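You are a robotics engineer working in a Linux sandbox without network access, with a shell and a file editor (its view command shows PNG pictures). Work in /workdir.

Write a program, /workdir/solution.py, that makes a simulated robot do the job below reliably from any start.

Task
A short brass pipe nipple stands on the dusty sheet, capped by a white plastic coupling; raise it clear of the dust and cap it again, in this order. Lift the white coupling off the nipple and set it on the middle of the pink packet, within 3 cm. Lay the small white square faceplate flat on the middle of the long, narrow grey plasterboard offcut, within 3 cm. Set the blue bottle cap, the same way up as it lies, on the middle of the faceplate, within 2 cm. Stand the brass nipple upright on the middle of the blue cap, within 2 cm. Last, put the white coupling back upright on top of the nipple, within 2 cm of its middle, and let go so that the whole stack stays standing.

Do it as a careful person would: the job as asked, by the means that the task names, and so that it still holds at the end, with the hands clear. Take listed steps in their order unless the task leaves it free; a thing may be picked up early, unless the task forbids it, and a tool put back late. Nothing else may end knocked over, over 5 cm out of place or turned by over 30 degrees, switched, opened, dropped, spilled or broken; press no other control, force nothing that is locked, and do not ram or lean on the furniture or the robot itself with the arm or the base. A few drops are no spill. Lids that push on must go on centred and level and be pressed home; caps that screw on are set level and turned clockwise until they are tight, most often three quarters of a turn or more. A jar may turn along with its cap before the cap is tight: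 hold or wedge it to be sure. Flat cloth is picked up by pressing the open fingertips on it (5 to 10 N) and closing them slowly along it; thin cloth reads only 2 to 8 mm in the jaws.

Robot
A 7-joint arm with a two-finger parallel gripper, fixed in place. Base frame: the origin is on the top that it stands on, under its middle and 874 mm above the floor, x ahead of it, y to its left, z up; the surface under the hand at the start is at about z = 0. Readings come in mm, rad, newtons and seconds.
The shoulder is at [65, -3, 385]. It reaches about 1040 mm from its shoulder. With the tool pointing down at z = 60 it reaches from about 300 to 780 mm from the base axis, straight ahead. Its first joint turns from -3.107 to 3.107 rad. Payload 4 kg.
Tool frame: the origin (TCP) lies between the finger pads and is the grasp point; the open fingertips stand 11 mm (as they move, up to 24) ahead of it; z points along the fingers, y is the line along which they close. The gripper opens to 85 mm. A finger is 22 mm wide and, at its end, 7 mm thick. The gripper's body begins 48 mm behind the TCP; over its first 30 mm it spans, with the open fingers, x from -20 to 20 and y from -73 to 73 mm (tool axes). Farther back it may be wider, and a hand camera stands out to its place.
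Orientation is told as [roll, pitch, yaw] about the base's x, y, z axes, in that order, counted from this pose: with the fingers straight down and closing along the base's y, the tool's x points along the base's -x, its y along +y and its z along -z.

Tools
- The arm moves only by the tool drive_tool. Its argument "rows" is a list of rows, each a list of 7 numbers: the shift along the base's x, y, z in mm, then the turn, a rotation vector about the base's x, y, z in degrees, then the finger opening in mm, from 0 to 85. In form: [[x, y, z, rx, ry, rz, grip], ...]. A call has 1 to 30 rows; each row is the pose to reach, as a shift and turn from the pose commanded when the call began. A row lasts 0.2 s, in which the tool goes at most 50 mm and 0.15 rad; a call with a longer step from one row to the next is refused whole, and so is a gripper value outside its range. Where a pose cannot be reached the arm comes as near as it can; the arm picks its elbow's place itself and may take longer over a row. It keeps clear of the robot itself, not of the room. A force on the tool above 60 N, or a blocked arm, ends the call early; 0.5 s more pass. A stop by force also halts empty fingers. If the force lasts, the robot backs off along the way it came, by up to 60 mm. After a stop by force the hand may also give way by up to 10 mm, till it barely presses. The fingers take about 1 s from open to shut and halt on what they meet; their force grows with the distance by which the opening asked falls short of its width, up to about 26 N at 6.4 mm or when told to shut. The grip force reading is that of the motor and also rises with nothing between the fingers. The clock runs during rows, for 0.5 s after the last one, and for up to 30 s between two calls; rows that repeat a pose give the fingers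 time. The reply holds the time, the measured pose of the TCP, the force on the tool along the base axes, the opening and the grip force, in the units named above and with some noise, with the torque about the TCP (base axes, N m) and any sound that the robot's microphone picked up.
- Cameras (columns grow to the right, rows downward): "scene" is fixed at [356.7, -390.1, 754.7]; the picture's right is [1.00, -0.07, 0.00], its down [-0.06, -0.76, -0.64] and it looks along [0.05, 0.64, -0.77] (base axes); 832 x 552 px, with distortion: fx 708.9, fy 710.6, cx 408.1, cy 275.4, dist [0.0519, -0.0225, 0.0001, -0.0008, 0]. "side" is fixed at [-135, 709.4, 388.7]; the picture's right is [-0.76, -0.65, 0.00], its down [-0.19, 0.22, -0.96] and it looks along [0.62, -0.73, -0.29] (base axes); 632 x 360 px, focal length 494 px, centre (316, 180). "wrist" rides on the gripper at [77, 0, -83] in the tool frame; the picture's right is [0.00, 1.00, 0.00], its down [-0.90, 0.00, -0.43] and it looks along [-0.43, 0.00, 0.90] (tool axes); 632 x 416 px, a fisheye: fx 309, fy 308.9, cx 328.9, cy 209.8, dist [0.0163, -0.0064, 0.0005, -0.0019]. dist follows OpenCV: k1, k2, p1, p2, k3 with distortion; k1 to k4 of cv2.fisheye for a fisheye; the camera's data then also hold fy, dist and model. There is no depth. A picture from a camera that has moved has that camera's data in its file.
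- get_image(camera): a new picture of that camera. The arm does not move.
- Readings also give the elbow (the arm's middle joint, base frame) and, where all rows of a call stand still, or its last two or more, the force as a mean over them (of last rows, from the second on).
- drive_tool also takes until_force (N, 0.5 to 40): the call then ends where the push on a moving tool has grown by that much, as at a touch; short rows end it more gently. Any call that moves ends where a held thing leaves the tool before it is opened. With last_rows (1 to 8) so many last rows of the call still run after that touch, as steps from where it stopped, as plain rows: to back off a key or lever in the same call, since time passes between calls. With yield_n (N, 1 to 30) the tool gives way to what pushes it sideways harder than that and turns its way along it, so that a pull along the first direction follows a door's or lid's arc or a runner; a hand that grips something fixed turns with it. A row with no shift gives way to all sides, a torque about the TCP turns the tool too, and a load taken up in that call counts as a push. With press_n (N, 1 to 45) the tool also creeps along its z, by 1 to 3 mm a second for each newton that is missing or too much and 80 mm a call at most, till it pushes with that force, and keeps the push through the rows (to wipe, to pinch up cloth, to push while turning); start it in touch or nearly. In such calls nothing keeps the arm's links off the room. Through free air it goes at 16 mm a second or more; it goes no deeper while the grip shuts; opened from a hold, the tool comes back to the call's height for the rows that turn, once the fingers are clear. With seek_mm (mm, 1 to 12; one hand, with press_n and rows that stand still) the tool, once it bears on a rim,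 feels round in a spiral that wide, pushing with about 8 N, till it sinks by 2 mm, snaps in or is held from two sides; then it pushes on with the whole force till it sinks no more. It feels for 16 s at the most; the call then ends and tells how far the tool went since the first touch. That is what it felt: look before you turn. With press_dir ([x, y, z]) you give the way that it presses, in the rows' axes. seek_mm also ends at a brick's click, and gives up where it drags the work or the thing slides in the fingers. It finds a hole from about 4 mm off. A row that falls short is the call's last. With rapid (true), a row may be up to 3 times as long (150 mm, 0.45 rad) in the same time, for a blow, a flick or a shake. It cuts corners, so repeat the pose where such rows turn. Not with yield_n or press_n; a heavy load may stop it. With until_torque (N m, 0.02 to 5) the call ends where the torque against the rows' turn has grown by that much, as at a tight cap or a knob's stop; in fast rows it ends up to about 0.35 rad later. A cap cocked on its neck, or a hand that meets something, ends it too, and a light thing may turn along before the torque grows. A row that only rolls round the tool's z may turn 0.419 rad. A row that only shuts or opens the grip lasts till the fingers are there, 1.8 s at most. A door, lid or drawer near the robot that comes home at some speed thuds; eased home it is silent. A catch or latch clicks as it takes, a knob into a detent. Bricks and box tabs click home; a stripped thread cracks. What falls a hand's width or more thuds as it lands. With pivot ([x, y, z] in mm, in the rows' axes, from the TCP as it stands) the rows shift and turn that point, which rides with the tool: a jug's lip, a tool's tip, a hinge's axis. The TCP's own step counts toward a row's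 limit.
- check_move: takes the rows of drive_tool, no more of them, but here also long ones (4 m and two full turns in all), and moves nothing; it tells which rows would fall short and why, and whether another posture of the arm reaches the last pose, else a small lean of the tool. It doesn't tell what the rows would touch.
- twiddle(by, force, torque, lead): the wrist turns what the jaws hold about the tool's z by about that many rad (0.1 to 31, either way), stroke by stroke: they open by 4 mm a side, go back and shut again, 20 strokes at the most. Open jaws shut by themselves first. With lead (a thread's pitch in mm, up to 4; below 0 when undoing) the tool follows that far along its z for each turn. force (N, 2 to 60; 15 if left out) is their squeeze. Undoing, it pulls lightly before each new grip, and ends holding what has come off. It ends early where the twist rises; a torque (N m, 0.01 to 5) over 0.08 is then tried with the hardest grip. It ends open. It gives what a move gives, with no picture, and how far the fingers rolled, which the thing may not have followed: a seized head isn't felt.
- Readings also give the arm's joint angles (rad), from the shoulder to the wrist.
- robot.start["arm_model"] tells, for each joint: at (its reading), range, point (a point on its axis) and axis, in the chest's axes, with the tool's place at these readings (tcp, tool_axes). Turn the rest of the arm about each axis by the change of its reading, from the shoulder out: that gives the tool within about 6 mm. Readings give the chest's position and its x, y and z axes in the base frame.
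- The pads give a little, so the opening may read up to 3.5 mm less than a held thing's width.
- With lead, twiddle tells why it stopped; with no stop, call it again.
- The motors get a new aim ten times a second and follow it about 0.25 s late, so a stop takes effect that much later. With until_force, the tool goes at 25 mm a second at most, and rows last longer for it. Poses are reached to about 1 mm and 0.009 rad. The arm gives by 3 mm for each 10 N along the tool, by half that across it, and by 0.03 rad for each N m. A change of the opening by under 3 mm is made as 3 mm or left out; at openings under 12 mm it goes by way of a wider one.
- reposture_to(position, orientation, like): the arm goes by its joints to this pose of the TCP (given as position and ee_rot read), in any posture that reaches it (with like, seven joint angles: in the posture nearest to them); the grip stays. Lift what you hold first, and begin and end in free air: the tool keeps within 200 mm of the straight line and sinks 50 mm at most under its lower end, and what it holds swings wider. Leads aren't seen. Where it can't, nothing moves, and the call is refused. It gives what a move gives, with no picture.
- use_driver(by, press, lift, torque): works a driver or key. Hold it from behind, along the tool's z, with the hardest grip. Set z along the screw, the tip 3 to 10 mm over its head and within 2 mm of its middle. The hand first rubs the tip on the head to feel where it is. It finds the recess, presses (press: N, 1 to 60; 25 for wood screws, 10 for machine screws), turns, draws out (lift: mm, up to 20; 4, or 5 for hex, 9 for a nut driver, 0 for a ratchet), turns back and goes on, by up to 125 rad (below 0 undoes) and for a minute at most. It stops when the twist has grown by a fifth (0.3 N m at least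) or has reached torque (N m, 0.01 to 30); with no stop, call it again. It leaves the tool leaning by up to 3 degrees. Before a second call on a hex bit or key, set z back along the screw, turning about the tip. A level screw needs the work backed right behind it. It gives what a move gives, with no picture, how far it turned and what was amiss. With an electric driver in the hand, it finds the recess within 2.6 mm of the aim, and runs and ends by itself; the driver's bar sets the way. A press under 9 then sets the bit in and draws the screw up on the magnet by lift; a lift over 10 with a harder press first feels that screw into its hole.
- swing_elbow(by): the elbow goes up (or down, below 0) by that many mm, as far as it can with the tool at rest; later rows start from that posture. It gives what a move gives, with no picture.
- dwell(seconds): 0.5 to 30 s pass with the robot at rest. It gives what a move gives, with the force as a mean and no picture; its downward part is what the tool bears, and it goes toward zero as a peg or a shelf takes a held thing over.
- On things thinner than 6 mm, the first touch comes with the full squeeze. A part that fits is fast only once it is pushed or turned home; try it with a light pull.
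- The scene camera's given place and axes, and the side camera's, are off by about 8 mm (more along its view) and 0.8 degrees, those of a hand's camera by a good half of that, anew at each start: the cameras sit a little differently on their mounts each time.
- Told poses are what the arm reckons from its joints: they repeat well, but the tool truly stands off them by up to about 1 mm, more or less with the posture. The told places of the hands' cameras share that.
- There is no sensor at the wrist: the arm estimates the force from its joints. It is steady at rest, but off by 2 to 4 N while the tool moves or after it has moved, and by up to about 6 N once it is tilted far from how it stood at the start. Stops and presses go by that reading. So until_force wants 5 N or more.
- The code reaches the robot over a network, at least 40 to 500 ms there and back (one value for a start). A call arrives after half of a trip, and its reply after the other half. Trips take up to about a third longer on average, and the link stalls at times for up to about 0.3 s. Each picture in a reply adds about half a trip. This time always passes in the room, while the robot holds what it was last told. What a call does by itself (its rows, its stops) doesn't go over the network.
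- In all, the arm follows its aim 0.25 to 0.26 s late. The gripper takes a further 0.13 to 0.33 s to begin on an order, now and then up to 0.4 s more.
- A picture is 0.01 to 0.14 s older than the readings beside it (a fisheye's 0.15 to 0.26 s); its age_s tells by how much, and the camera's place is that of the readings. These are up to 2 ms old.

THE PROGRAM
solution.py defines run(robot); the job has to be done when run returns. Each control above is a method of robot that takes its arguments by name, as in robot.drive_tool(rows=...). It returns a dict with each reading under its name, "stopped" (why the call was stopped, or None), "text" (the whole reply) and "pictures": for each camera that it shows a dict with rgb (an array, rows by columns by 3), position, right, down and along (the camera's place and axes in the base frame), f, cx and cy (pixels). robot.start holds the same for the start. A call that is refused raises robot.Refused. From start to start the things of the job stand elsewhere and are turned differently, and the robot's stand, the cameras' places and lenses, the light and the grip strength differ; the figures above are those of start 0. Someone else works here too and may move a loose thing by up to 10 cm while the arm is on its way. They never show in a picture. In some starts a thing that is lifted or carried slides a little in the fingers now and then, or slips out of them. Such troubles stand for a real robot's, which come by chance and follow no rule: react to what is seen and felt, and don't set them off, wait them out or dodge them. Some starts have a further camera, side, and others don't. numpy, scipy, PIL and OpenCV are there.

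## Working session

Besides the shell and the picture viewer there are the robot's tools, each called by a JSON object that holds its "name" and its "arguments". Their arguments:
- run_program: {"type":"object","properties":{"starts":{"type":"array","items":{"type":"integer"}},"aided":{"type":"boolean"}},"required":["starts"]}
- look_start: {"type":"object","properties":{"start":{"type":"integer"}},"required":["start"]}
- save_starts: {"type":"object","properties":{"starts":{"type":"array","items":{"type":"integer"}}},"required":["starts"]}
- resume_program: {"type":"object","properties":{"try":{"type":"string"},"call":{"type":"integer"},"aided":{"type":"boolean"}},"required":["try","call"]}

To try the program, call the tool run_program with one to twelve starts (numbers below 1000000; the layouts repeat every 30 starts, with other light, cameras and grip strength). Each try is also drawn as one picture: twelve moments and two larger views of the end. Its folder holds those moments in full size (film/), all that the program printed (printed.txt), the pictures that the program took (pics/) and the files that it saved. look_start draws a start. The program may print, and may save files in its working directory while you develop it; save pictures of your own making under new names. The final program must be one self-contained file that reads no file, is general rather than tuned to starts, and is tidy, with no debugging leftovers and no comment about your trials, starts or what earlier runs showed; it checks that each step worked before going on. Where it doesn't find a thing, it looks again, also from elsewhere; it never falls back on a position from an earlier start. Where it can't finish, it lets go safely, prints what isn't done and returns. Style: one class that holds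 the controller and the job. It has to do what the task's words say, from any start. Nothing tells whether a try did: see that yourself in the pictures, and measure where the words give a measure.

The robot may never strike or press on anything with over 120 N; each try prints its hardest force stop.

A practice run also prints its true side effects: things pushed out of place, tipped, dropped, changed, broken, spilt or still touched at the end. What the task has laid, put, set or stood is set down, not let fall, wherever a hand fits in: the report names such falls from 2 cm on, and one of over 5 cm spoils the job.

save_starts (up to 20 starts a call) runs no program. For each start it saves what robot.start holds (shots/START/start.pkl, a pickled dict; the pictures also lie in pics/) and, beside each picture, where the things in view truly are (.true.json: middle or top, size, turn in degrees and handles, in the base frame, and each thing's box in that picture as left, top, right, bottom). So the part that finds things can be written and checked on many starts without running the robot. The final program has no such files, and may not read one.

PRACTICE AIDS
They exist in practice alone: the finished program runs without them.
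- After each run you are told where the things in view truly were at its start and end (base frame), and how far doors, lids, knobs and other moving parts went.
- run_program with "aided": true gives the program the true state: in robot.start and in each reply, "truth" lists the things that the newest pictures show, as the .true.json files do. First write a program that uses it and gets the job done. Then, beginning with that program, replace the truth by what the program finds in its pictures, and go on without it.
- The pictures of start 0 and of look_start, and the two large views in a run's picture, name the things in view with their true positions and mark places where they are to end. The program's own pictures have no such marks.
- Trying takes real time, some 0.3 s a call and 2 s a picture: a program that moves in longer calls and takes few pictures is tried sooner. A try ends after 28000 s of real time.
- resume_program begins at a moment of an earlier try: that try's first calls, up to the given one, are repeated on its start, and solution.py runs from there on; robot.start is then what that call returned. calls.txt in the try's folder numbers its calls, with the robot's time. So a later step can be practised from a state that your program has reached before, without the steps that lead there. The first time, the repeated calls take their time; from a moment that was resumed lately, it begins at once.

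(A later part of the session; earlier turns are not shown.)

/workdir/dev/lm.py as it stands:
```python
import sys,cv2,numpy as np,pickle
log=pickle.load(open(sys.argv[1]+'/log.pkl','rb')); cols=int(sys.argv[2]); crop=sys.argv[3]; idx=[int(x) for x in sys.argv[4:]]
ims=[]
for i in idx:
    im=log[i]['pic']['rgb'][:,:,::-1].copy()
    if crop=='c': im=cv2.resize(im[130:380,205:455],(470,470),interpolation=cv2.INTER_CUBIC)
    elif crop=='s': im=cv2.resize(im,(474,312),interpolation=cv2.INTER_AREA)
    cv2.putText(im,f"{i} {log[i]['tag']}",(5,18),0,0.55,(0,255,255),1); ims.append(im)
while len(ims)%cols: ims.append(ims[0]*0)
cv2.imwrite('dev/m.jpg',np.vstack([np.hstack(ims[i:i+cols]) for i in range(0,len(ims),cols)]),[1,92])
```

View /workdir/dev/m.jpg

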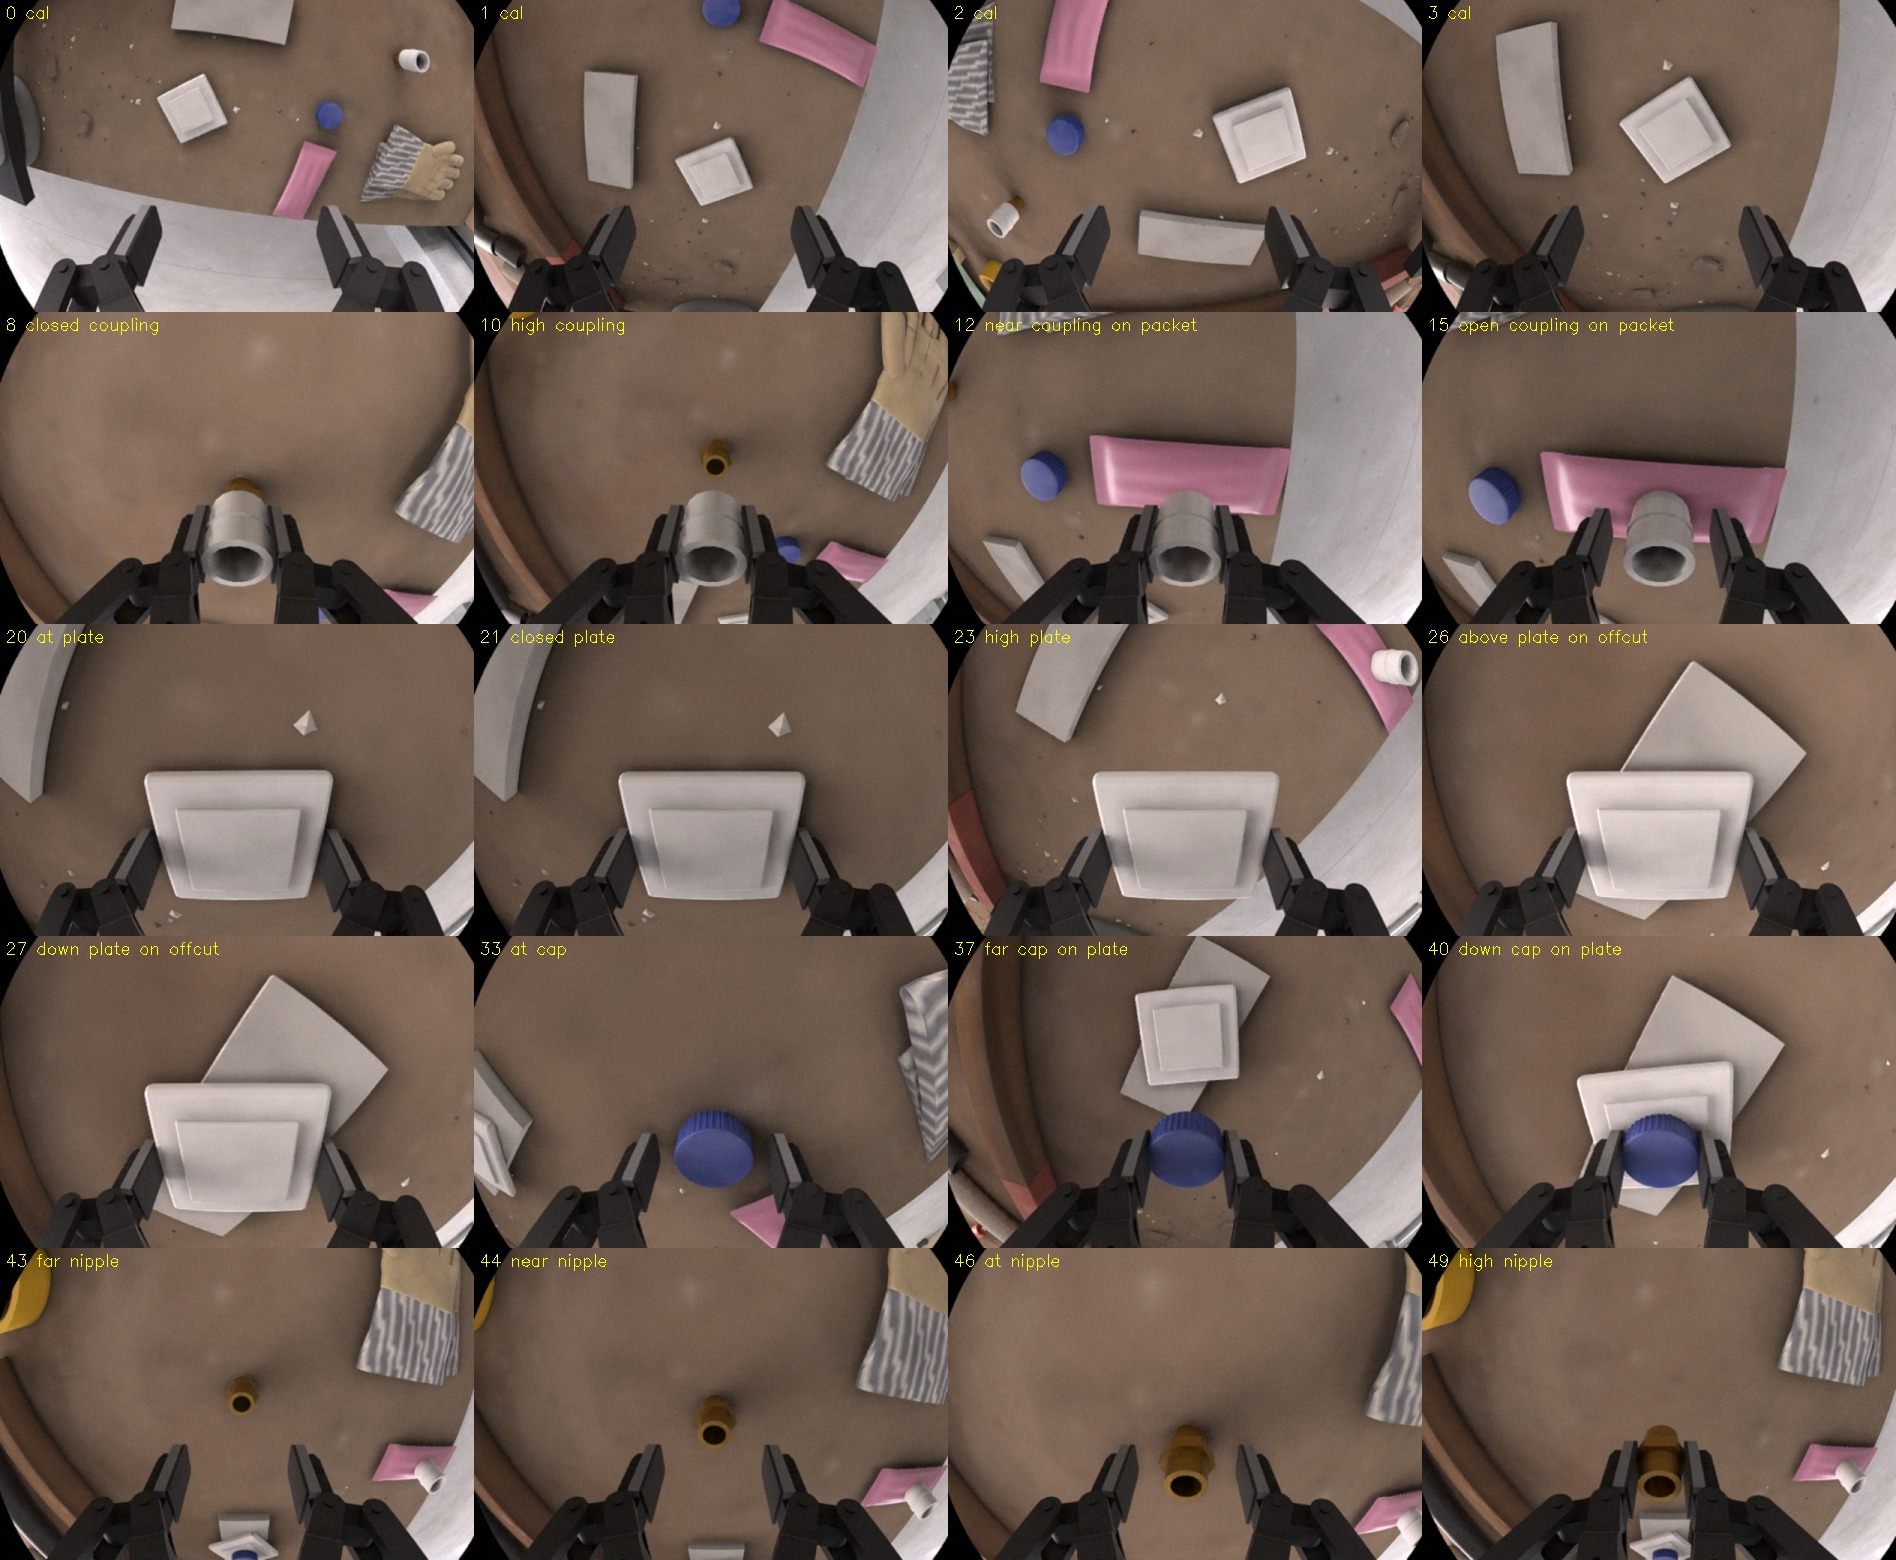

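```bash
cd /workdir; python3 - <<'E'
import cv2,numpy as np,pickle
log=pickle.load(open('runs/004_start1/log.pkl','rb'))
ims=[]
for i,c in [(5,(315,250)),(7,(315,300)),(9,(315,290)),(44,(320,230)),(46,(320,290)),(49,(315,280)),(55,(315,230)),(63,(315,130)),(64,(315,250)),(65,(315,270)),(66,(315,270)),(68,(315,240))]:
    im=log[i]['pic']['rgb'][:,:,::-1]
    im=cv2.resize(cv2.getRectSubPix(im,(156,156),c),(468,468),interpolation=cv2.INTER_CUBIC)
    im=(255*(im/255.)**0.7).astype(np.uint8)
    cv2.putText(im,f"{i} {log[i]['tag']}",(5,18),0,0.55,(0,255,255),1); ims.append(im)
cv2.imwrite('dev/m.jpg',np.vstack([np.hstack(ims[i:i+4]) for i in range(0,12,4)]),[1,92])
E
```

```text
(no output)
```

View /workdir/dev/m.jpg

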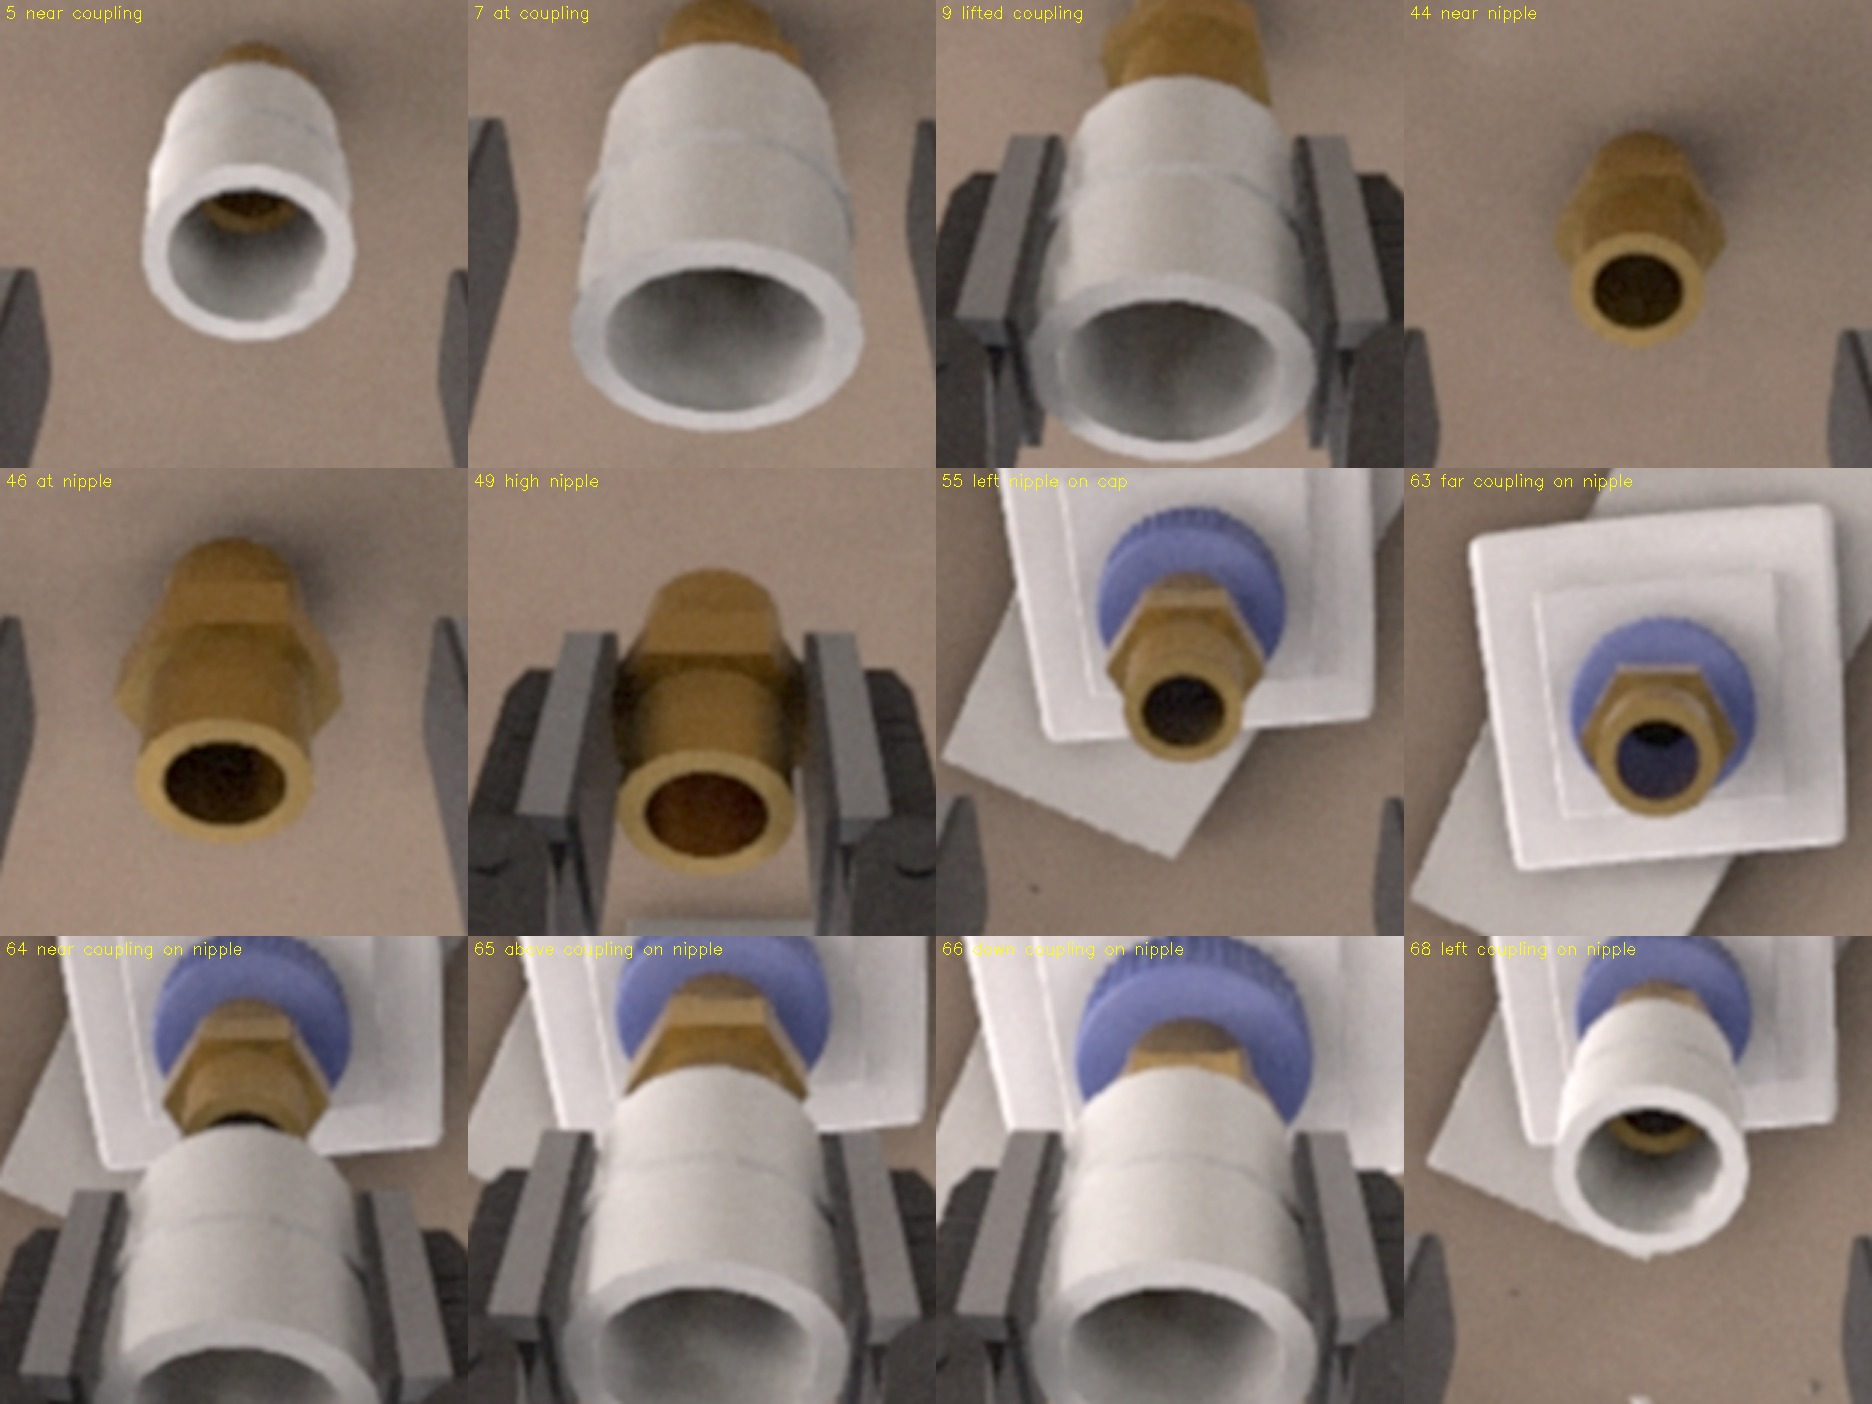

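{"name": "run_program", "arguments": {"starts": [2,3,5,6,14,21], "aided": true}}

```text
start 2: the program ran to its end; ended at 161 s after 163 calls; force stops 1, the hardest at 60 N; side effects: blank faceplate was dropped, not set down; picture: runs/005_start2/film.png
truly, at the start (base frame, mm): white pipe coupling middle [750.0, 220.0, 44.0], turned 180.0 degrees; wall plug packet middle [637.0, 83.0, 10.0], turned -166.0 degrees; blank faceplate middle [444.0, 24.0, 5.0], turned 29.0 degrees; plasterboard offcut middle [480.0, 220.0, 6.0], turned 180.0 degrees; bottle cap middle [511.0, 123.0, 9.0], turned -123.0 degrees; brass nipple middle [750.0, 220.0, 20.0], turned 180.0 degrees
truly, at the end (base frame, mm): white pipe coupling middle [500.0, 66.0, 62.0], turned -157.0 degrees; wall plug packet middle [637.0, 83.0, 10.0], turned -166.0 degrees; blank faceplate middle [450.0, 222.0, 17.0], turned 32.0 degrees; plasterboard offcut middle [481.0, 220.0, 6.0], turned 180.0 degrees; bottle cap middle [498.0, 68.0, 9.0], turned -144.0 degrees; brass nipple middle [499.0, 67.0, 38.0], turned -151.0 degrees; plaster flake middle [240.0, 19.0, 3.0], turned -113.0 degrees; plaster flake middle [160.0, 120.0, 3.0], turned -71.0 degrees; red-tipped batten middle [400.0, 412.0, 29.0], turned -159.0 degrees; work gloves middle [903.0, 40.0, 13.0], turned 0.0 degrees
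truly, parts that move: moisture meter switch turns from 0 (shut) to 90 (open) degrees: 0 at the start, 0 to 0 on the way, 0 at the end
 0 err [-0.2  0.  -0.4] rot [0.005, -0.005, -3.006] F [-0.1, -0.3, -0.9] op 31.6 24.1 q3 -0.113 None ['stops so far: 1, the hardest at 60 N']
   pic 63 lifted coupling [('coupling', [638.0, 83.0, 64.0], 1)]
145.5 go [637.4  82.9 130. ] -172 0 err [0.6 1.4 0.4] rot [-0.005, 0.001, -2.995] F [-0.4, -1.1, 0.9] op 31.6 23.4 q3 -0.161 None ['stops so far: 1, the hardest at 60 N']
   pic 64 high coupling [('coupling', [638.0, 85.0, 121.0], 0)]
146.6 go [638.   84.3 152.5] -172 0 err [ 0.6 -0.8  0.5] rot [0.002, 0.005, -2.995] F [0.1, -0.1, -0.9] op 31.6 23.7 q3 -0.159 None ['stops so far: 1, the hardest at 60 N']
148.2 go [464.2  47.2 153. ] -150 0 err [-0.7 -0.  -0.2] rot [0.0, 0.0, -2.627] F [-0.5, 0.3, 0.1] op 31.6 24.0 q3 -0.248 None ['stops so far: 1, the hardest at 60 N']
   pic 65 far coupling on nipple [('coupling', [464.0, 47.0, 143.0], 0), ('nipple', [499.0, 67.0, 38.0], 0)]
149.5 go [499.   67.  127.5] -150 0 err [ 0.6  0.2 -1.4] rot [-0.001, -0.004, -2.628] F [0.2, -1.0, -0.5] op 31.6 23.6 q3 -0.225 None ['stops so far: 1, the hardest at 60 N']
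   pic 66 near coupling on nipple [('coupling', [500.0, 67.0, 117.0], 0), ('nipple', [499.0, 67.0, 38.0], 0)]
150.6 go [499.   67.  110.5] -150 0 err [-0.3  0.3  1.1] rot [0.0, -0.002, -2.618] F [0.4, -0.9, -1.1] op 31.6 23.7 q3 -0.215 None ['stops so far: 1, the hardest at 60 N']
151.5 go [499.   67.  110.5] -150 0 err [ 0.  -0.3  0.1] rot [-0.002, -0.002, -2.628] F [0.1, -0.6, -1.1] op 31.6 24.2 q3 -0.213 None ['stops so far: 1, the hardest at 60 N']
   pic 67 above coupling on nipple [('coupling', [499.0, 67.0, 101.0], 0), ('nipple', [499.0, 67.0, 38.0], 0)]
157.0 go [499.   67.   88.5] -150 0 err [ 0.2 -0.5 -0.1] rot [-0.002, -0.002, -2.628] F [0.5, -0.8, 1.1] op 31.6 23.8 q3 -0.192 None ['stops so far: 1, the hardest at 60 N']
   pic 68 down coupling on nipple [('coupling', [500.0, 67.0, 79.0], 0), ('nipple', [499.0, 67.0, 38.0], 0)]
158.5 go [499.2  66.5  88.4] -150 55 err [-0.1  0.3  0.1] rot [0.007, 0.007, -2.618] F [-0.6, -0.4, 0.7] op 55.8 0.1 q3 -0.187 None ['stops so far: 1, the hardest at 60 N']
   pic 69 open coupling on nipple [('coupling', [500.0, 66.0, 62.0], 0), ('nipple', [499.0, 67.0, 38.0], 0)]
160.2 go [499.1  66.8 148.5] -150 55 err [-0.4  0.2 -0.3] rot [-0.005, -0.002, -2.625] F [0.9, -1.4, 0.3] op 55.8 0.1 q3 -0.246 None ['stops so far: 1, the hardest at 60 N']
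   pic 70 left coupling on nipple [('coupling', [500.0, 66.0, 62.0], 0), ('nipple', [499.0, 67.0, 38.0], 0)]
   pic 71 end []

start 3: the program ran to its end; ended at 141 s after 159 calls; force stops 0; side effects: none; picture: runs/005_start3/film.png
truly, at the start (base frame, mm): white pipe coupling middle [750.0, 220.0, 44.0], turned 180.0 degrees; wall plug packet middle [576.0, -47.0, 10.0], turned -4.0 degrees; blank faceplate middle [454.0, 23.0, 5.0], turned -107.0 degrees; plasterboard offcut middle [385.0, 138.0, 6.0], turned -179.0 degrees; bottle cap middle [592.0, 145.0, 9.0], turned -121.0 degrees; brass nipple middle [750.0, 220.0, 20.0], turned 180.0 degrees
truly, at the end (base frame, mm): white pipe coupling middle [386.0, 138.0, 84.0], turned -175.0 degrees; wall plug packet middle [576.0, -47.0, 10.0], turned -4.0 degrees; blank faceplate middle [386.0, 138.0, 17.0], turned -107.0 degrees; plasterboard offcut middle [385.0, 138.0, 6.0], turned -179.0 degrees; bottle cap middle [386.0, 139.0, 30.0], turned -123.0 degrees; brass nipple middle [386.0, 138.0, 59.0], turned -157.0 degrees; plaster flake middle [240.0, 19.0, 3.0], turned -113.0 degrees; plaster flake middle [160.0, 120.0, 3.0], turned -71.0 degrees; red-tipped batten middle [400.0, 412.0, 29.0], turned -159.0 degrees
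truly, parts that move: moisture meter switch turns from 0 (shut) to 90 (open) degrees: 0 at the start, 0 to 0 on the way, 0 at the end
osed coupling [('coupling', [579.0, -47.0, 40.0], 0)]
128.1 go [578.  -46.7  72.8] -185 0 err [-0.1  0.1 -0.2] rot [0.0, -0.002, 3.055] F [1.5, -1.1, 0.9] op 31.9 40.4 q3 -0.26 None []
   pic 61 lifted coupling [('coupling', [579.0, -47.0, 64.0], 0)]
129.3 go [577.9 -46.6 130. ] -185 0 err [-0.1 -0.1  0. ] rot [0.0, 0.0, 3.053] F [1.9, -0.1, 0.3] op 31.9 39.6 q3 -0.291 None []
   pic 62 high coupling [('coupling', [578.0, -46.0, 121.0], 0)]
130.4 go [577.8 -46.7 152.5] -185 0 err [ 0.2  0.3 -0.4] rot [0.0, 0.005, 3.048] F [-1.4, -1.0, -0.8] op 31.9 39.6 q3 -0.3 None []
132.6 go [349.2 122.4 152.5] -157 0 err [-0.4 -0.   0.4] rot [0.0, -0.005, -2.74] F [-0.5, -0.3, -0.5] op 31.9 39.6 q3 -0.354 None []
   pic 63 far coupling on nipple [('coupling', [349.0, 123.0, 144.0], 0), ('nipple', [386.0, 138.0, 60.0], 0)]
133.8 go [386.  138.  127.5] -157 0 err [ 0.2  0.5 -0.4] rot [0.003, 0.002, -2.742] F [-1.6, -0.8, 1.9] op 31.9 40.1 q3 -0.302 None []
   pic 64 near coupling on nipple [('coupling', [386.0, 139.0, 119.0], 1), ('nipple', [386.0, 138.0, 60.0], 0)]
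134.7 go [386.  138.  110.5] -157 0 err [ 0.  -0.7  1. ] rot [-0.003, 0.002, -2.742] F [-0.3, -0.3, 2.8] op 31.9 39.7 q3 -0.274 None []
135.5 go [386.  138.  110.5] -157 0 err [ 0.1 -0.4 -0.6] rot [-0.003, 0.002, -2.742] F [0.0, -0.3, 2.7] op 31.9 39.7 q3 -0.271 None []
   pic 65 above coupling on nipple [('coupling', [386.0, 138.0, 102.0], 0), ('nipple', [386.0, 138.0, 60.0], 0)]
137.8 go [386.  138.   88.5] -157 0 err [ 0.2  0.3 18.2] rot [-0.003, 0.003, -2.742] F [2.7, 1.9, 2.1] op 31.9 39.8 q3 -0.262 stopped in row 8: the force on the tool changed by as much as was asked; the commanded pose now lies on the row's line, as far along as the tool got ["stopped in row 8: the force on the tool changed by as much as was asked; the commanded pose now lies on the row's line, as far along as the tool got"]
   pic 66 down coupling on nipple [('coupling', [386.0, 139.0, 98.0], 0), ('nipple', [386.0, 138.0, 60.0], 0)]
139.1 go [386.2 138.3 106.7] -157 55 err [-0.1  0.1  0.1] rot [0.005, -0.005, -2.742] F [2.1, 2.0, 2.1] op 54.7 0.0 q3 -0.257 None []
   pic 67 open coupling on nipple [('coupling', [386.0, 138.0, 84.0], 0), ('nipple', [386.0, 138.0, 59.0], 0)]
140.9 go [386.1 138.4 166.8] -157 55 err [-0.4 -0.2 -0.1] rot [-0.002, -0.002, -2.742] F [-0.6, 0.7, 2.1] op 54.7 0.0 q3 -0.391 None []
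   pic 68 left coupling on nipple [('coupling', [386.0, 138.0, 84.0], 0), ('nipple', [386.0, 138.0, 59.0], 0)]
   pic 69 end []

start 5: the program ran to its end; ended at 151 s after 159 calls; force stops 0; side effects: none; picture: runs/005_start5/film.png
truly, at the start (base frame, mm): white pipe coupling middle [750.0, 220.0, 44.0], turned 180.0 degrees; wall plug packet middle [585.0, -37.0, 10.0], turned -139.0 degrees; blank faceplate middle [391.0, -41.0, 5.0], turned 81.0 degrees; plasterboard offcut middle [439.0, 149.0, 6.0], turned 19.0 degrees; bottle cap middle [683.0, 190.0, 9.0], turned -73.0 degrees; brass nipple middle [750.0, 220.0, 20.0], turned 180.0 degrees; plaster flake middle [240.0, 19.0, 3.0], turned -113.0 degrees; plaster flake middle [160.0, 120.0, 3.0], turned -71.0 degrees
truly, at the end (base frame, mm): white pipe coupling middle [439.0, 147.0, 84.0], turned -177.0 degrees; wall plug packet middle [585.0, -37.0, 10.0], turned -139.0 degrees; blank faceplate middle [439.0, 149.0, 17.0], turned 81.0 degrees; plasterboard offcut middle [439.0, 149.0, 6.0], turned 18.0 degrees; bottle cap middle [439.0, 149.0, 30.0], turned -76.0 degrees; brass nipple middle [440.0, 148.0, 59.0], turned -158.0 degrees; plaster flake middle [240.0, 19.0, 3.0], turned -113.0 degrees; red-tipped batten middle [400.0, 413.0, 29.0], turned -159.0 degrees; plaster flake middle [160.0, 120.0, 3.0], turned -71.0 degrees
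d coupling [('coupling', [586.0, -38.0, 39.0], 0)]
133.6 go [586.3 -37.5  73.6] -184 0 err [0.2 0.  0.2] rot [-0.002, -0.002, 3.073] F [-1.1, 0.4, -0.4] op 32.1 24.9 q3 -0.295 None []
   pic 61 lifted coupling [('coupling', [586.0, -38.0, 64.0], 0)]
134.9 go [586.5 -37.5 130. ] -184 0 err [-0.7  0.1 -1. ] rot [-0.002, 0.002, 3.073] F [-1.5, -0.2, -3.3] op 32.1 24.8 q3 -0.326 None []
   pic 62 high coupling [('coupling', [585.0, -38.0, 120.0], 0)]
135.9 go [585.8 -37.4 152.5] -184 0 err [-0.2  0.5  0.6] rot [0.009, 0.002, 3.074] F [-0.6, -2.2, -2.6] op 32.1 25.6 q3 -0.358 None []
138.0 go [402.8 133.4 153.1] -159 0 err [0.4 0.3 0. ] rot [-0.004, 0.0, -2.77] F [0.0, -1.1, -0.8] op 32.1 25.1 q3 -0.41 None []
   pic 63 far coupling on nipple [('coupling', [402.0, 133.0, 143.0], 0), ('nipple', [440.0, 148.0, 60.0], 0)]
139.2 go [440.  148.  127.5] -159 0 err [ 0.1 -0.6 -0.7] rot [0.004, 0.0, -2.773] F [-2.1, -2.4, -2.4] op 32.1 24.7 q3 -0.365 None []
   pic 64 near coupling on nipple [('coupling', [440.0, 147.0, 118.0], 0), ('nipple', [440.0, 148.0, 60.0], 0)]
140.3 go [440.  148.  110.5] -159 0 err [ 0.1 -0.1 -0.2] rot [-0.004, 0.003, -2.764] F [-0.7, -2.9, -0.5] op 32.1 25.2 q3 -0.363 None []
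141.2 go [440.  148.  110.5] -159 0 err [0.  0.4 0.5] rot [0.0, -0.004, -2.764] F [-2.5, -0.9, -1.7] op 32.1 24.3 q3 -0.365 None []
   pic 65 above coupling on nipple [('coupling', [439.0, 148.0, 102.0], 0), ('nipple', [440.0, 148.0, 60.0], 0)]
146.7 go [440.  148.   88.5] -159 0 err [-0.1 -0.3  4.3] rot [0.0, -0.002, -2.764] F [-0.5, -1.8, 0.0] op 32.1 24.4 q3 -0.328 stopped in row 23: the force on the tool changed by as much as was asked; the commanded pose now lies on the row's line, as far along as the tool got ["stopped in row 23: the force on the tool changed by as much as was asked; the commanded pose now lies on the row's line, as far along as the tool got"]
   pic 66 down coupling on nipple [('coupling', [439.0, 147.0, 83.0], 0), ('nipple', [440.0, 148.0, 59.0], 0)]
148.2 go [439.9 147.7  92.8] -159 55 err [0.  0.1 0. ] rot [0.0, -0.002, -2.773] F [-1.2, -1.7, 0.5] op 54.9 0.0 q3 -0.326 None []
   pic 67 open coupling on nipple [('coupling', [439.0, 147.0, 84.0], 0), ('nipple', [440.0, 148.0, 59.0], 0)]
150.0 go [439.9 147.8 152.8] -159 55 err [-0.4 -0.4  0.7] rot [0.003, 0.007, -2.763] F [0.4, -2.6, -1.3] op 54.9 0.1 q3 -0.421 None []
   pic 68 left coupling on nipple [('coupling', [439.0, 147.0, 84.0], 0), ('nipple', [440.0, 148.0, 59.0], 0)]
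   pic 69 end []

start 6: the program ran to its end; ended at 142 s after 159 calls; force stops 0; side effects: none; picture: runs/005_start6/film.png
truly, at the start (base frame, mm): white pipe coupling middle [750.0, 220.0, 44.0], turned 180.0 degrees; wall plug packet middle [511.0, 12.0, 10.0], turned 162.0 degrees; blank faceplate middle [395.0, 117.0, 5.0], turned 102.0 degrees; plasterboard offcut middle [480.0, 220.0, 6.0], turned 180.0 degrees; bottle cap middle [604.0, 143.0, 9.0], turned 145.0 degrees; brass nipple middle [750.0, 220.0, 20.0], turned 180.0 degrees
truly, at the end (base frame, mm): white pipe coupling middle [481.0, 220.0, 84.0], turned -170.0 degrees; wall plug packet middle [511.0, 12.0, 10.0], turned 162.0 degrees; blank faceplate middle [481.0, 220.0, 17.0], turned 102.0 degrees; plasterboard offcut middle [480.0, 220.0, 6.0], turned -180.0 degrees; bottle cap middle [482.0, 220.0, 30.0], turned 145.0 degrees; brass nipple middle [481.0, 220.0, 59.0], turned -152.0 degrees; red-tipped batten middle [400.0, 413.0, 29.0], turned -159.0 degrees; plaster flake middle [240.0, 19.0, 3.0], turned -113.0 degrees; plaster flake middle [160.0, 120.0, 3.0], turned -71.0 degrees
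pic 60 closed coupling [('coupling', [511.0, 12.0, 39.0], 0)]
126.3 go [511.9  12.1  73.1] -178 0 err [-1.1 -0.4  0.1] rot [-0.002, 0.0, -3.112] F [0.7, 1.3, 0.8] op 32.1 19.6 q3 -0.099 None []
   pic 61 lifted coupling [('coupling', [510.0, 12.0, 64.0], 0)]
127.5 go [510.8  11.7 130. ] -178 0 err [0.5 0.4 0. ] rot [0.007, 0.003, -3.119] F [0.0, 1.9, 0.5] op 32.1 20.3 q3 -0.113 None []
   pic 62 high coupling [('coupling', [511.0, 12.0, 121.0], 0)]
128.5 go [511.3  12.1 152.5] -178 0 err [-0.2  0.   0.7] rot [-0.003, -0.004, -3.11] F [-0.1, 0.1, 1.4] op 32.1 20.1 q3 -0.136 None []
130.3 go [445.5 201.5 153.2] -152 0 err [ 0.1 -0.5 -0.8] rot [0.0, 0.002, -2.665] F [1.4, -0.7, 0.7] op 32.1 19.7 q3 -0.234 None []
   pic 63 far coupling on nipple [('coupling', [445.0, 201.0, 143.0], 0), ('nipple', [481.0, 220.0, 60.0], 0)]
131.5 go [481.  220.  127.5] -152 0 err [ 0.1  0.9 -0.6] rot [-0.001, 0.0, -2.657] F [0.6, 0.4, 1.4] op 32.1 19.4 q3 -0.222 None []
   pic 64 near coupling on nipple [('coupling', [480.0, 220.0, 117.0], 0), ('nipple', [481.0, 220.0, 60.0], 0)]
132.5 go [481.  220.  110.5] -152 0 err [ 0.4 -0.4  0.6] rot [-0.001, 0.002, -2.657] F [0.2, 0.7, 1.2] op 32.1 19.8 q3 -0.211 None []
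133.3 go [481.  220.  110.5] -152 0 err [-0.1  0.2 -0.3] rot [0.003, -0.002, -2.664] F [0.4, 0.5, 1.3] op 32.1 19.6 q3 -0.204 None []
   pic 65 above coupling on nipple [('coupling', [481.0, 220.0, 101.0], 0), ('nipple', [481.0, 220.0, 60.0], 0)]
138.7 go [481.  220.   88.5] -152 0 err [-0.1 -0.2  4.2] rot [0.002, -0.002, -2.664] F [0.4, 1.4, 0.8] op 32.1 20.4 q3 -0.192 stopped in row 22: the force on the tool changed by as much as was asked; the commanded pose now lies on the row's line, as far along as the tool got ["stopped in row 22: the force on the tool changed by as much as was asked; the commanded pose now lies on the row's line, as far along as the tool got"]
   pic 66 down coupling on nipple [('coupling', [481.0, 220.0, 84.0], 0), ('nipple', [481.0, 220.0, 59.0], 0)]
140.1 go [480.9 219.8  92.7] -152 55 err [0.1 0.  0. ] rot [-0.004, 0.003, -2.655] F [0.6, 0.3, 0.3] op 55.2 0.0 q3 -0.199 None []
   pic 67 open coupling on nipple [('coupling', [481.0, 220.0, 84.0], 0), ('nipple', [481.0, 220.0, 59.0], 0)]
141.7 go [481.  219.8 152.7] -152 55 err [-0.6  0.3 -0.2] rot [0.004, 0.002, -2.656] F [0.7, 1.5, 1.0] op 55.2 0.1 q3 -0.232 None []
   pic 68 left coupling on nipple [('coupling', [481.0, 220.0, 84.0], 0), ('nipple', [481.0, 220.0, 59.0], 0)]
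   pic 69 end []

start 14: the program ran to its end; ended at 146 s after 159 calls; force stops 0; side effects: none; picture: runs/005_start14/film.png
truly, at the start (base frame, mm): white pipe coupling middle [700.0, 220.0, 44.0], turned 180.0 degrees; wall plug packet middle [468.0, 87.0, 10.0], turned -96.0 degrees; blank faceplate middle [403.0, -42.0, 5.0], turned 81.0 degrees; plasterboard offcut middle [430.0, 220.0, 6.0], turned 180.0 degrees; bottle cap middle [630.0, 195.0, 9.0], turned -173.0 degrees; brass nipple middle [700.0, 220.0, 20.0], turned 180.0 degrees; work gloves middle [853.0, 41.0, 13.0], turned 0.0 degrees
truly, at the end (base frame, mm): white pipe coupling middle [435.0, 222.0, 84.0], turned -180.0 degrees; wall plug packet middle [468.0, 87.0, 10.0], turned -96.0 degrees; blank faceplate middle [430.0, 221.0, 17.0], turned 81.0 degrees; plasterboard offcut middle [430.0, 220.0, 6.0], turned -180.0 degrees; bottle cap middle [433.0, 222.0, 30.0], turned -162.0 degrees; brass nipple middle [433.0, 223.0, 59.0], turned -150.0 degrees; red-tipped batten middle [350.0, 413.0, 29.0], turned -159.0 degrees; plaster flake middle [190.0, 19.0, 3.0], turned -113.0 degrees; plaster flake middle [110.0, 120.0, 3.0], turned -71.0 degrees
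truly, parts that move: drywall screw gun clutch ring turns from 0 (shut) to 360 (open) degrees: 0 at the start, 0 to 0 on the way, 0 at the end; far right hatch screw slides from 0 (shut) to 16 (open) mm: 0 at the start, 0 to 0 on the way, 0 at the end
 60 closed coupling [('coupling', [469.0, 86.0, 39.0], 0)]
131.8 go [469.1  86.2  73.5] -168 0 err [0.1 0.2 0.3] rot [0.002, 0.004, -2.934] F [2.2, -0.7, -3.2] op 31.6 24.4 q3 -0.007 None []
   pic 61 lifted coupling [('coupling', [469.0, 87.0, 64.0], 0)]
133.2 go [469.2  86.4 130. ] -168 0 err [0.  0.3 0.1] rot [-0.003, -0.005, -2.934] F [2.0, -0.9, -3.6] op 31.6 23.7 q3 -0.019 None []
   pic 62 high coupling [('coupling', [469.0, 87.0, 120.0], 1)]
134.3 go [469.2  86.7 152.5] -168 0 err [ 0.8 -0.1  0. ] rot [0.0, -0.003, -2.934] F [3.4, 0.8, -0.7] op 31.6 23.6 q3 -0.017 None []
136.0 go [398.7 201.5 152.5] -149 0 err [-0.7  0.7 -0.5] rot [0.0, 0.002, -2.599] F [3.5, 0.7, -2.4] op 31.6 23.0 q3 -0.08 None []
   pic 63 far coupling on nipple [('coupling', [397.0, 202.0, 143.0], 0), ('nipple', [433.0, 222.0, 60.0], 0)]
137.3 go [433.  222.  127.5] -149 0 err [ 0.3 -0.3 -0.3] rot [0.002, 0.0, -2.6] F [2.0, 0.9, -1.4] op 31.6 24.3 q3 -0.073 None []
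   pic 64 near coupling on nipple [('coupling', [433.0, 221.0, 118.0], 0), ('nipple', [433.0, 222.0, 60.0], 0)]
138.5 go [433.  222.  110.5] -149 0 err [ 0.2 -1.  -0.1] rot [0.002, -0.002, -2.609] F [2.2, 0.5, -1.6] op 31.6 23.7 q3 -0.065 None []
139.3 go [433.  222.  110.5] -149 0 err [-0.5  1.1 -0.3] rot [0.002, -0.003, -2.601] F [1.8, 0.0, -2.3] op 31.6 23.7 q3 -0.066 None []
   pic 65 above coupling on nipple [('coupling', [432.0, 223.0, 101.0], 0), ('nipple', [433.0, 222.0, 60.0], 0)]
141.6 go [433.  222.   88.5] -149 0 err [ 0.6  0.7 19.2] rot [0.002, -0.002, -2.601] F [2.3, -0.5, -1.6] op 31.6 23.7 q3 -0.066 stopped in row 7: the force on the tool changed by as much as was asked; the commanded pose now lies on the row's line, as far along as the tool got ["stopped in row 7: the force on the tool changed by as much as was asked; the commanded pose now lies on the row's line, as far along as the tool got"]
   pic 66 down coupling on nipple [('coupling', [433.0, 223.0, 99.0], 0), ('nipple', [434.0, 222.0, 60.0], 1)]
143.2 go [433.6 222.7 107.7] -149 55 err [-0.9 -0.9  0.1] rot [-0.004, 0.005, -2.6] F [3.4, -1.7, -4.1] op 54.7 0.0 q3 -0.072 None []
   pic 67 open coupling on nipple [('coupling', [435.0, 222.0, 84.0], 0), ('nipple', [433.0, 223.0, 59.0], 0)]
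145.1 go [432.7 221.8 167.8] -149 55 err [-0.2  0.3 -0.6] rot [0.002, 0.0, -2.609] F [0.7, 0.0, -2.4] op 54.7 0.0 q3 -0.084 None []
   pic 68 left coupling on nipple [('coupling', [435.0, 222.0, 84.0], 0), ('nipple', [433.0, 223.0, 59.0], 0)]
   pic 69 end []

start 21: the program ran to its end; ended at 219 s after 159 calls; force stops 0; side effects: none; picture: runs/005_start21/film.png
truly, at the start (base frame, mm): white pipe coupling middle [750.0, 220.0, 44.0], turned 180.0 degrees; wall plug packet middle [666.0, -11.0, 10.0], turned -31.0 degrees; blank faceplate middle [376.0, -3.0, 5.0], turned 140.0 degrees; plasterboard offcut middle [324.0, 128.0, 6.0], turned -9.0 degrees; bottle cap middle [733.0, 167.0, 9.0], turned -62.0 degrees; brass nipple middle [750.0, 220.0, 20.0], turned 180.0 degrees
truly, at the end (base frame, mm): white pipe coupling middle [325.0, 128.0, 84.0], turned -174.0 degrees; wall plug packet middle [666.0, -11.0, 10.0], turned -31.0 degrees; blank faceplate middle [324.0, 127.0, 17.0], turned 141.0 degrees; plasterboard offcut middle [324.0, 128.0, 6.0], turned -9.0 degrees; bottle cap middle [324.0, 128.0, 30.0], turned -108.0 degrees; brass nipple middle [324.0, 128.0, 59.0], turned -154.0 degrees; plaster flake middle [240.0, 19.0, 3.0], turned -113.0 degrees; plaster flake middle [160.0, 120.0, 3.0], turned -71.0 degrees; red-tipped batten middle [400.0, 412.0, 29.0], turned -159.0 degrees; plaster flake middle [-90.0, 129.0, 3.0], turned 88.0 degrees
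truly, parts that move: drywall screw gun clutch ring turns from 0 (shut) to 360 (open) degrees: 0 at the start, 0 to 0 on the way, 0 at the end
0 closed coupling [('coupling', [666.0, -11.0, 39.0], 0)]
195.3 go [667.5 -10.9  72.8] -181 0 err [-0.5  0.4 -0.5] rot [0.002, -0.003, 3.119] F [0.2, -0.1, -0.6] op 32.0 34.9 q3 -0.611 None []
   pic 61 lifted coupling [('coupling', [666.0, -11.0, 64.0], 0)]
197.7 go [667.  -10.5 130. ] -181 0 err [0.4 0.2 0.9] rot [-0.005, -0.002, 3.119] F [-0.1, 0.4, 0.4] op 32.0 35.0 q3 -0.663 None []
   pic 62 high coupling [('coupling', [666.0, -10.0, 122.0], 0)]
199.7 go [667.4 -10.3 152.5] -181 0 err [-0.7 -0.8 -0.9] rot [0.003, 0.002, 3.127] F [1.1, 1.0, 0.2] op 32.0 34.1 q3 -0.667 None []
203.4 go [288.  110.7 152.5] -154 0 err [1.5 0.7 0.1] rot [-0.005, 0.002, -2.691] F [0.4, 0.4, 0.6] op 32.0 35.1 q3 -0.674 None []
   pic 63 far coupling on nipple [('coupling', [289.0, 111.0, 144.0], 0), ('nipple', [324.0, 128.0, 60.0], 0)]
205.6 go [324.  128.  127.5] -154 0 err [-0.4 -0.2 -0.3] rot [0.004, -0.003, -2.691] F [0.2, 0.9, 0.0] op 32.0 34.7 q3 -0.585 None []
   pic 64 near coupling on nipple [('coupling', [323.0, 127.0, 118.0], 0), ('nipple', [324.0, 128.0, 60.0], 0)]
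207.5 go [324.  128.  110.5] -154 0 err [ 0.2 -0.1  0.3] rot [0.002, -0.003, -2.698] F [1.5, 0.2, 0.3] op 32.0 34.9 q3 -0.497 None []
209.4 go [324.  128.  110.5] -154 0 err [-0.9  0.2 -0.9] rot [-0.007, 0.006, -2.689] F [0.7, -0.4, 0.5] op 32.0 34.7 q3 -0.478 None []
   pic 65 above coupling on nipple [('coupling', [322.0, 128.0, 102.0], 0), ('nipple', [324.0, 128.0, 60.0], 0)]
212.4 go [324.  128.   88.5] -154 0 err [-0.6  0.6 19.1] rot [-0.007, 0.007, -2.689] F [1.1, 0.5, 2.1] op 32.0 35.5 q3 -0.461 stopped in row 7: the force on the tool changed by as much as was asked; the commanded pose now lies on the row's line, as far along as the tool got ["stopped in row 7: the force on the tool changed by as much as was asked; the commanded pose now lies on the row's line, as far along as the tool got"]
   pic 66 down coupling on nipple [('coupling', [322.0, 128.0, 99.0], 0), ('nipple', [324.0, 128.0, 59.0], 0)]
214.7 go [323.4 128.6 107.6] -154 55 err [-0.5 -0.4 -0.2] rot [0.001, -0.004, -2.698] F [0.8, 0.3, 1.1] op 54.7 0.0 q3 -0.469 None []
   pic 67 open coupling on nipple [('coupling', [325.0, 128.0, 84.0], 0), ('nipple', [324.0, 128.0, 59.0], 0)]
217.1 go [322.9 128.2 167.4] -154 55 err [ 0.1  0.  -0.3] rot [0.004, 0.0, -2.695] F [0.2, 0.0, 0.8] op 54.7 0.1 q3 -0.75 None []
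   pic 68 left coupling on nipple [('coupling', [325.0, 128.0, 84.0], 0), ('nipple', [324.0, 128.0, 59.0], 0)]
   pic 69 end []
```

```bash
cd /workdir; grep -n -A22 "far plate \[" runs/005_start2/printed.txt | cut -c1-230 | sed 's/None \[\]//' | tail -18;  grep -A12 "far plate on" runs/005_start2/printed.txt | cut -c1-200 | head -14; python3 dev/lm.py runs/005_start2 4 s 20 21 22 23 24 25 26 27
```

```text
46-   pic 19 above plate [('plate', [444.0, 24.0, 5.0], 0)]
47-54.1 go [444.  24.  13.] -151 85 err [ 0.6 -0.6 -0.8] rot [0.0, 0.005, -2.635] F [-0.3, -0.1, -0.3] op 85.3 0.1 q3 -0.079 
48-   pic 20 at plate [('plate', [444.0, 24.0, 5.0], 0)]
49-56.1 go [444.6  23.4  12.2] -151 0 err [0.1 0.2 0.9] rot [0.0, 0.002, -2.636] F [-0.5, -0.2, 0.3] op 81.9 23.6 q3 -0.08 
50-   pic 21 closed plate [('plate', [445.0, 24.0, 5.0], 0)]
51-58.0 go [444.7  23.6  38.1] -151 0 err [-0.2  0.5 -0.2] rot [0.0, 0.002, -2.636] F [0.4, -0.7, -0.9] op 81.9 23.6 q3 -0.113 
52-   pic 22 lifted plate [('plate', [444.0, 24.0, 30.0], 0)]
53-59.5 go [444.5  24.1 130. ] -151 0 err [-0.3 -0.6  0.5] rot [-0.001, -0.004, -2.637] F [1.0, 0.2, -0.9] op 81.9 23.4 q3 -0.257 
54-   pic 23 high plate [('plate', [444.0, 23.0, 118.0], 1)]
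55-60.6 go [444.2  23.5 130.5] -151 0 err [ 0.1  0.  -0.7] rot [-0.001, -0.004, -2.636] F [0.6, 0.3, -1.2] op 81.9 23.3 q3 -0.257 
56-62.6 go [445.  200.6 129.8] -151 0 err [ 0.3  1.  -0.9] rot [0.0, 0.004, -2.626] F [0.5, 0.6, 0.8] op 66.6 1.7 q3 -0.239 stopped in row 5: the held thing left the tool; the commanded pose is now the measured one ['heard: thud',
57-   pic 24 far plate on offcut [('plate', [441.0, 222.0, 17.0], 0), ('offcut', [480.0, 220.0, 6.0], 0)]
58-64.6 go [480.  220.   60.5] -151 0 err [-0.4 -0.9  0.3] rot [0.003, 0.0, -2.635] F [0.8, 0.4, 0.3] op 0.0 18.2 q3 -0.19 
59-   pic 25 near plate on offcut [('plate', [441.0, 222.0, 17.0], 0), ('offcut', [480.0, 220.0, 6.0], 0)]
60-65.9 go [480.  220.   29.5] -151 0 err [-0.7 -0.5 15.7] rot [0.002, -0.002, -2.635] F [-1.7, 1.1, 1.9] op 0.0 16.8 q3 -0.178 stopped in row 1: the force on the tool passed its limit at 60 N (the readings are from after the stop
61-66.8 go [480.  220.   29.5] -151 0 err [ 0.6  0.  15.4] rot [0.005, -0.002, -2.635] F [-11.3, -3.7, 38.3] op 0.0 14.0 q3 -0.175 None ['stops so far: 1, the hardest at 60 N']
62-   pic 26 above plate on offcut [('plate', [445.0, 224.0, 17.0], 0), ('offcut', [480.0, 220.0, 6.0], 0)]
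63-68.1 go [480.  220.   21.5] -151 0 err [ 1.8  0.3 23.5] rot [0.002, -0.002, -2.635] F [-1.7, -0.5, 3.4] op 0.0 14.2 q3 -0.178 stopped in row 2: the force on the tool changed by as much as was asked; the commanded pose now lies 
   pic 24 far plate on offcut [('plate', [441.0, 222.0, 17.0], 0), ('offcut', [480.0, 220.0, 6.0], 0)]
64.6 go [480.  220.   60.5] -151 0 err [-0.4 -0.9  0.3] rot [0.003, 0.0, -2.635] F [0.8, 0.4, 0.3] op 0.0 18.2 q3 -0.19 None []
   pic 25 near plate on offcut [('plate', [441.0, 222.0, 17.0], 0), ('offcut', [480.0, 220.0, 6.0], 0)]
65.9 go [480.  220.   29.5] -151 0 err [-0.7 -0.5 15.7] rot [0.002, -0.002, -2.635] F [-1.7, 1.1, 1.9] op 0.0 16.8 q3 -0.178 stopped in row 1: the force on the tool passed its limit at 60 N (the readi
66.8 go [480.  220.   29.5] -151 0 err [ 0.6  0.  15.4] rot [0.005, -0.002, -2.635] F [-11.3, -3.7, 38.3] op 0.0 14.0 q3 -0.175 None ['stops so far: 1, the hardest at 60 N']
   pic 26 above plate on offcut [('plate', [445.0, 224.0, 17.0], 0), ('offcut', [480.0, 220.0, 6.0], 0)]
68.1 go [480.  220.   21.5] -151 0 err [ 1.8  0.3 23.5] rot [0.002, -0.002, -2.635] F [-1.7, -0.5, 3.4] op 0.0 14.2 q3 -0.178 stopped in row 2: the force on the tool changed by as much as was asked; t
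   pic 27 down plate on offcut [('plate', [446.0, 224.0, 17.0], 0), ('offcut', [481.0, 220.0, 6.0], 0)]
70.1 go [481.8 220.3  45. ] -151 85 err [ 1.  -0.4 -1.2] rot [0.002, 0.0, -2.637] F [0.1, -0.9, -0.2] op 85.3 0.1 q3 -0.178 None ['stops so far: 1, the hardest at 60 N']
   pic 28 open plate on offcut [('plate', [440.0, 238.0, 17.0], 0), ('offcut', [481.0, 220.0, 6.0], 0)]
71.9 go [482.8 219.9 103.8] -151 85 err [-0.1 -0.3  1. ] rot [0.002, 0.0, -2.637] F [-1.2, -1.0, -0.3] op 85.3 0.0 q3 -0.222 None ['stops so far: 1, the hardest at 60 N']
   pic 29 left plate on offcut [('plate', [440.0, 238.0, 17.0], 0), ('offcut', [481.0, 220.0, 6.0], 0)]
73.2 go [482.7 219.6 130. ] -151 85 err [-0.2  0.2 -0.4] rot [-0.009, 0.005, -2.635] F [0.4, -0.6, -0.6] op 85.3 0.0 q3 -0.246 None ['stops so far: 1, the hardest at 60 N']
```

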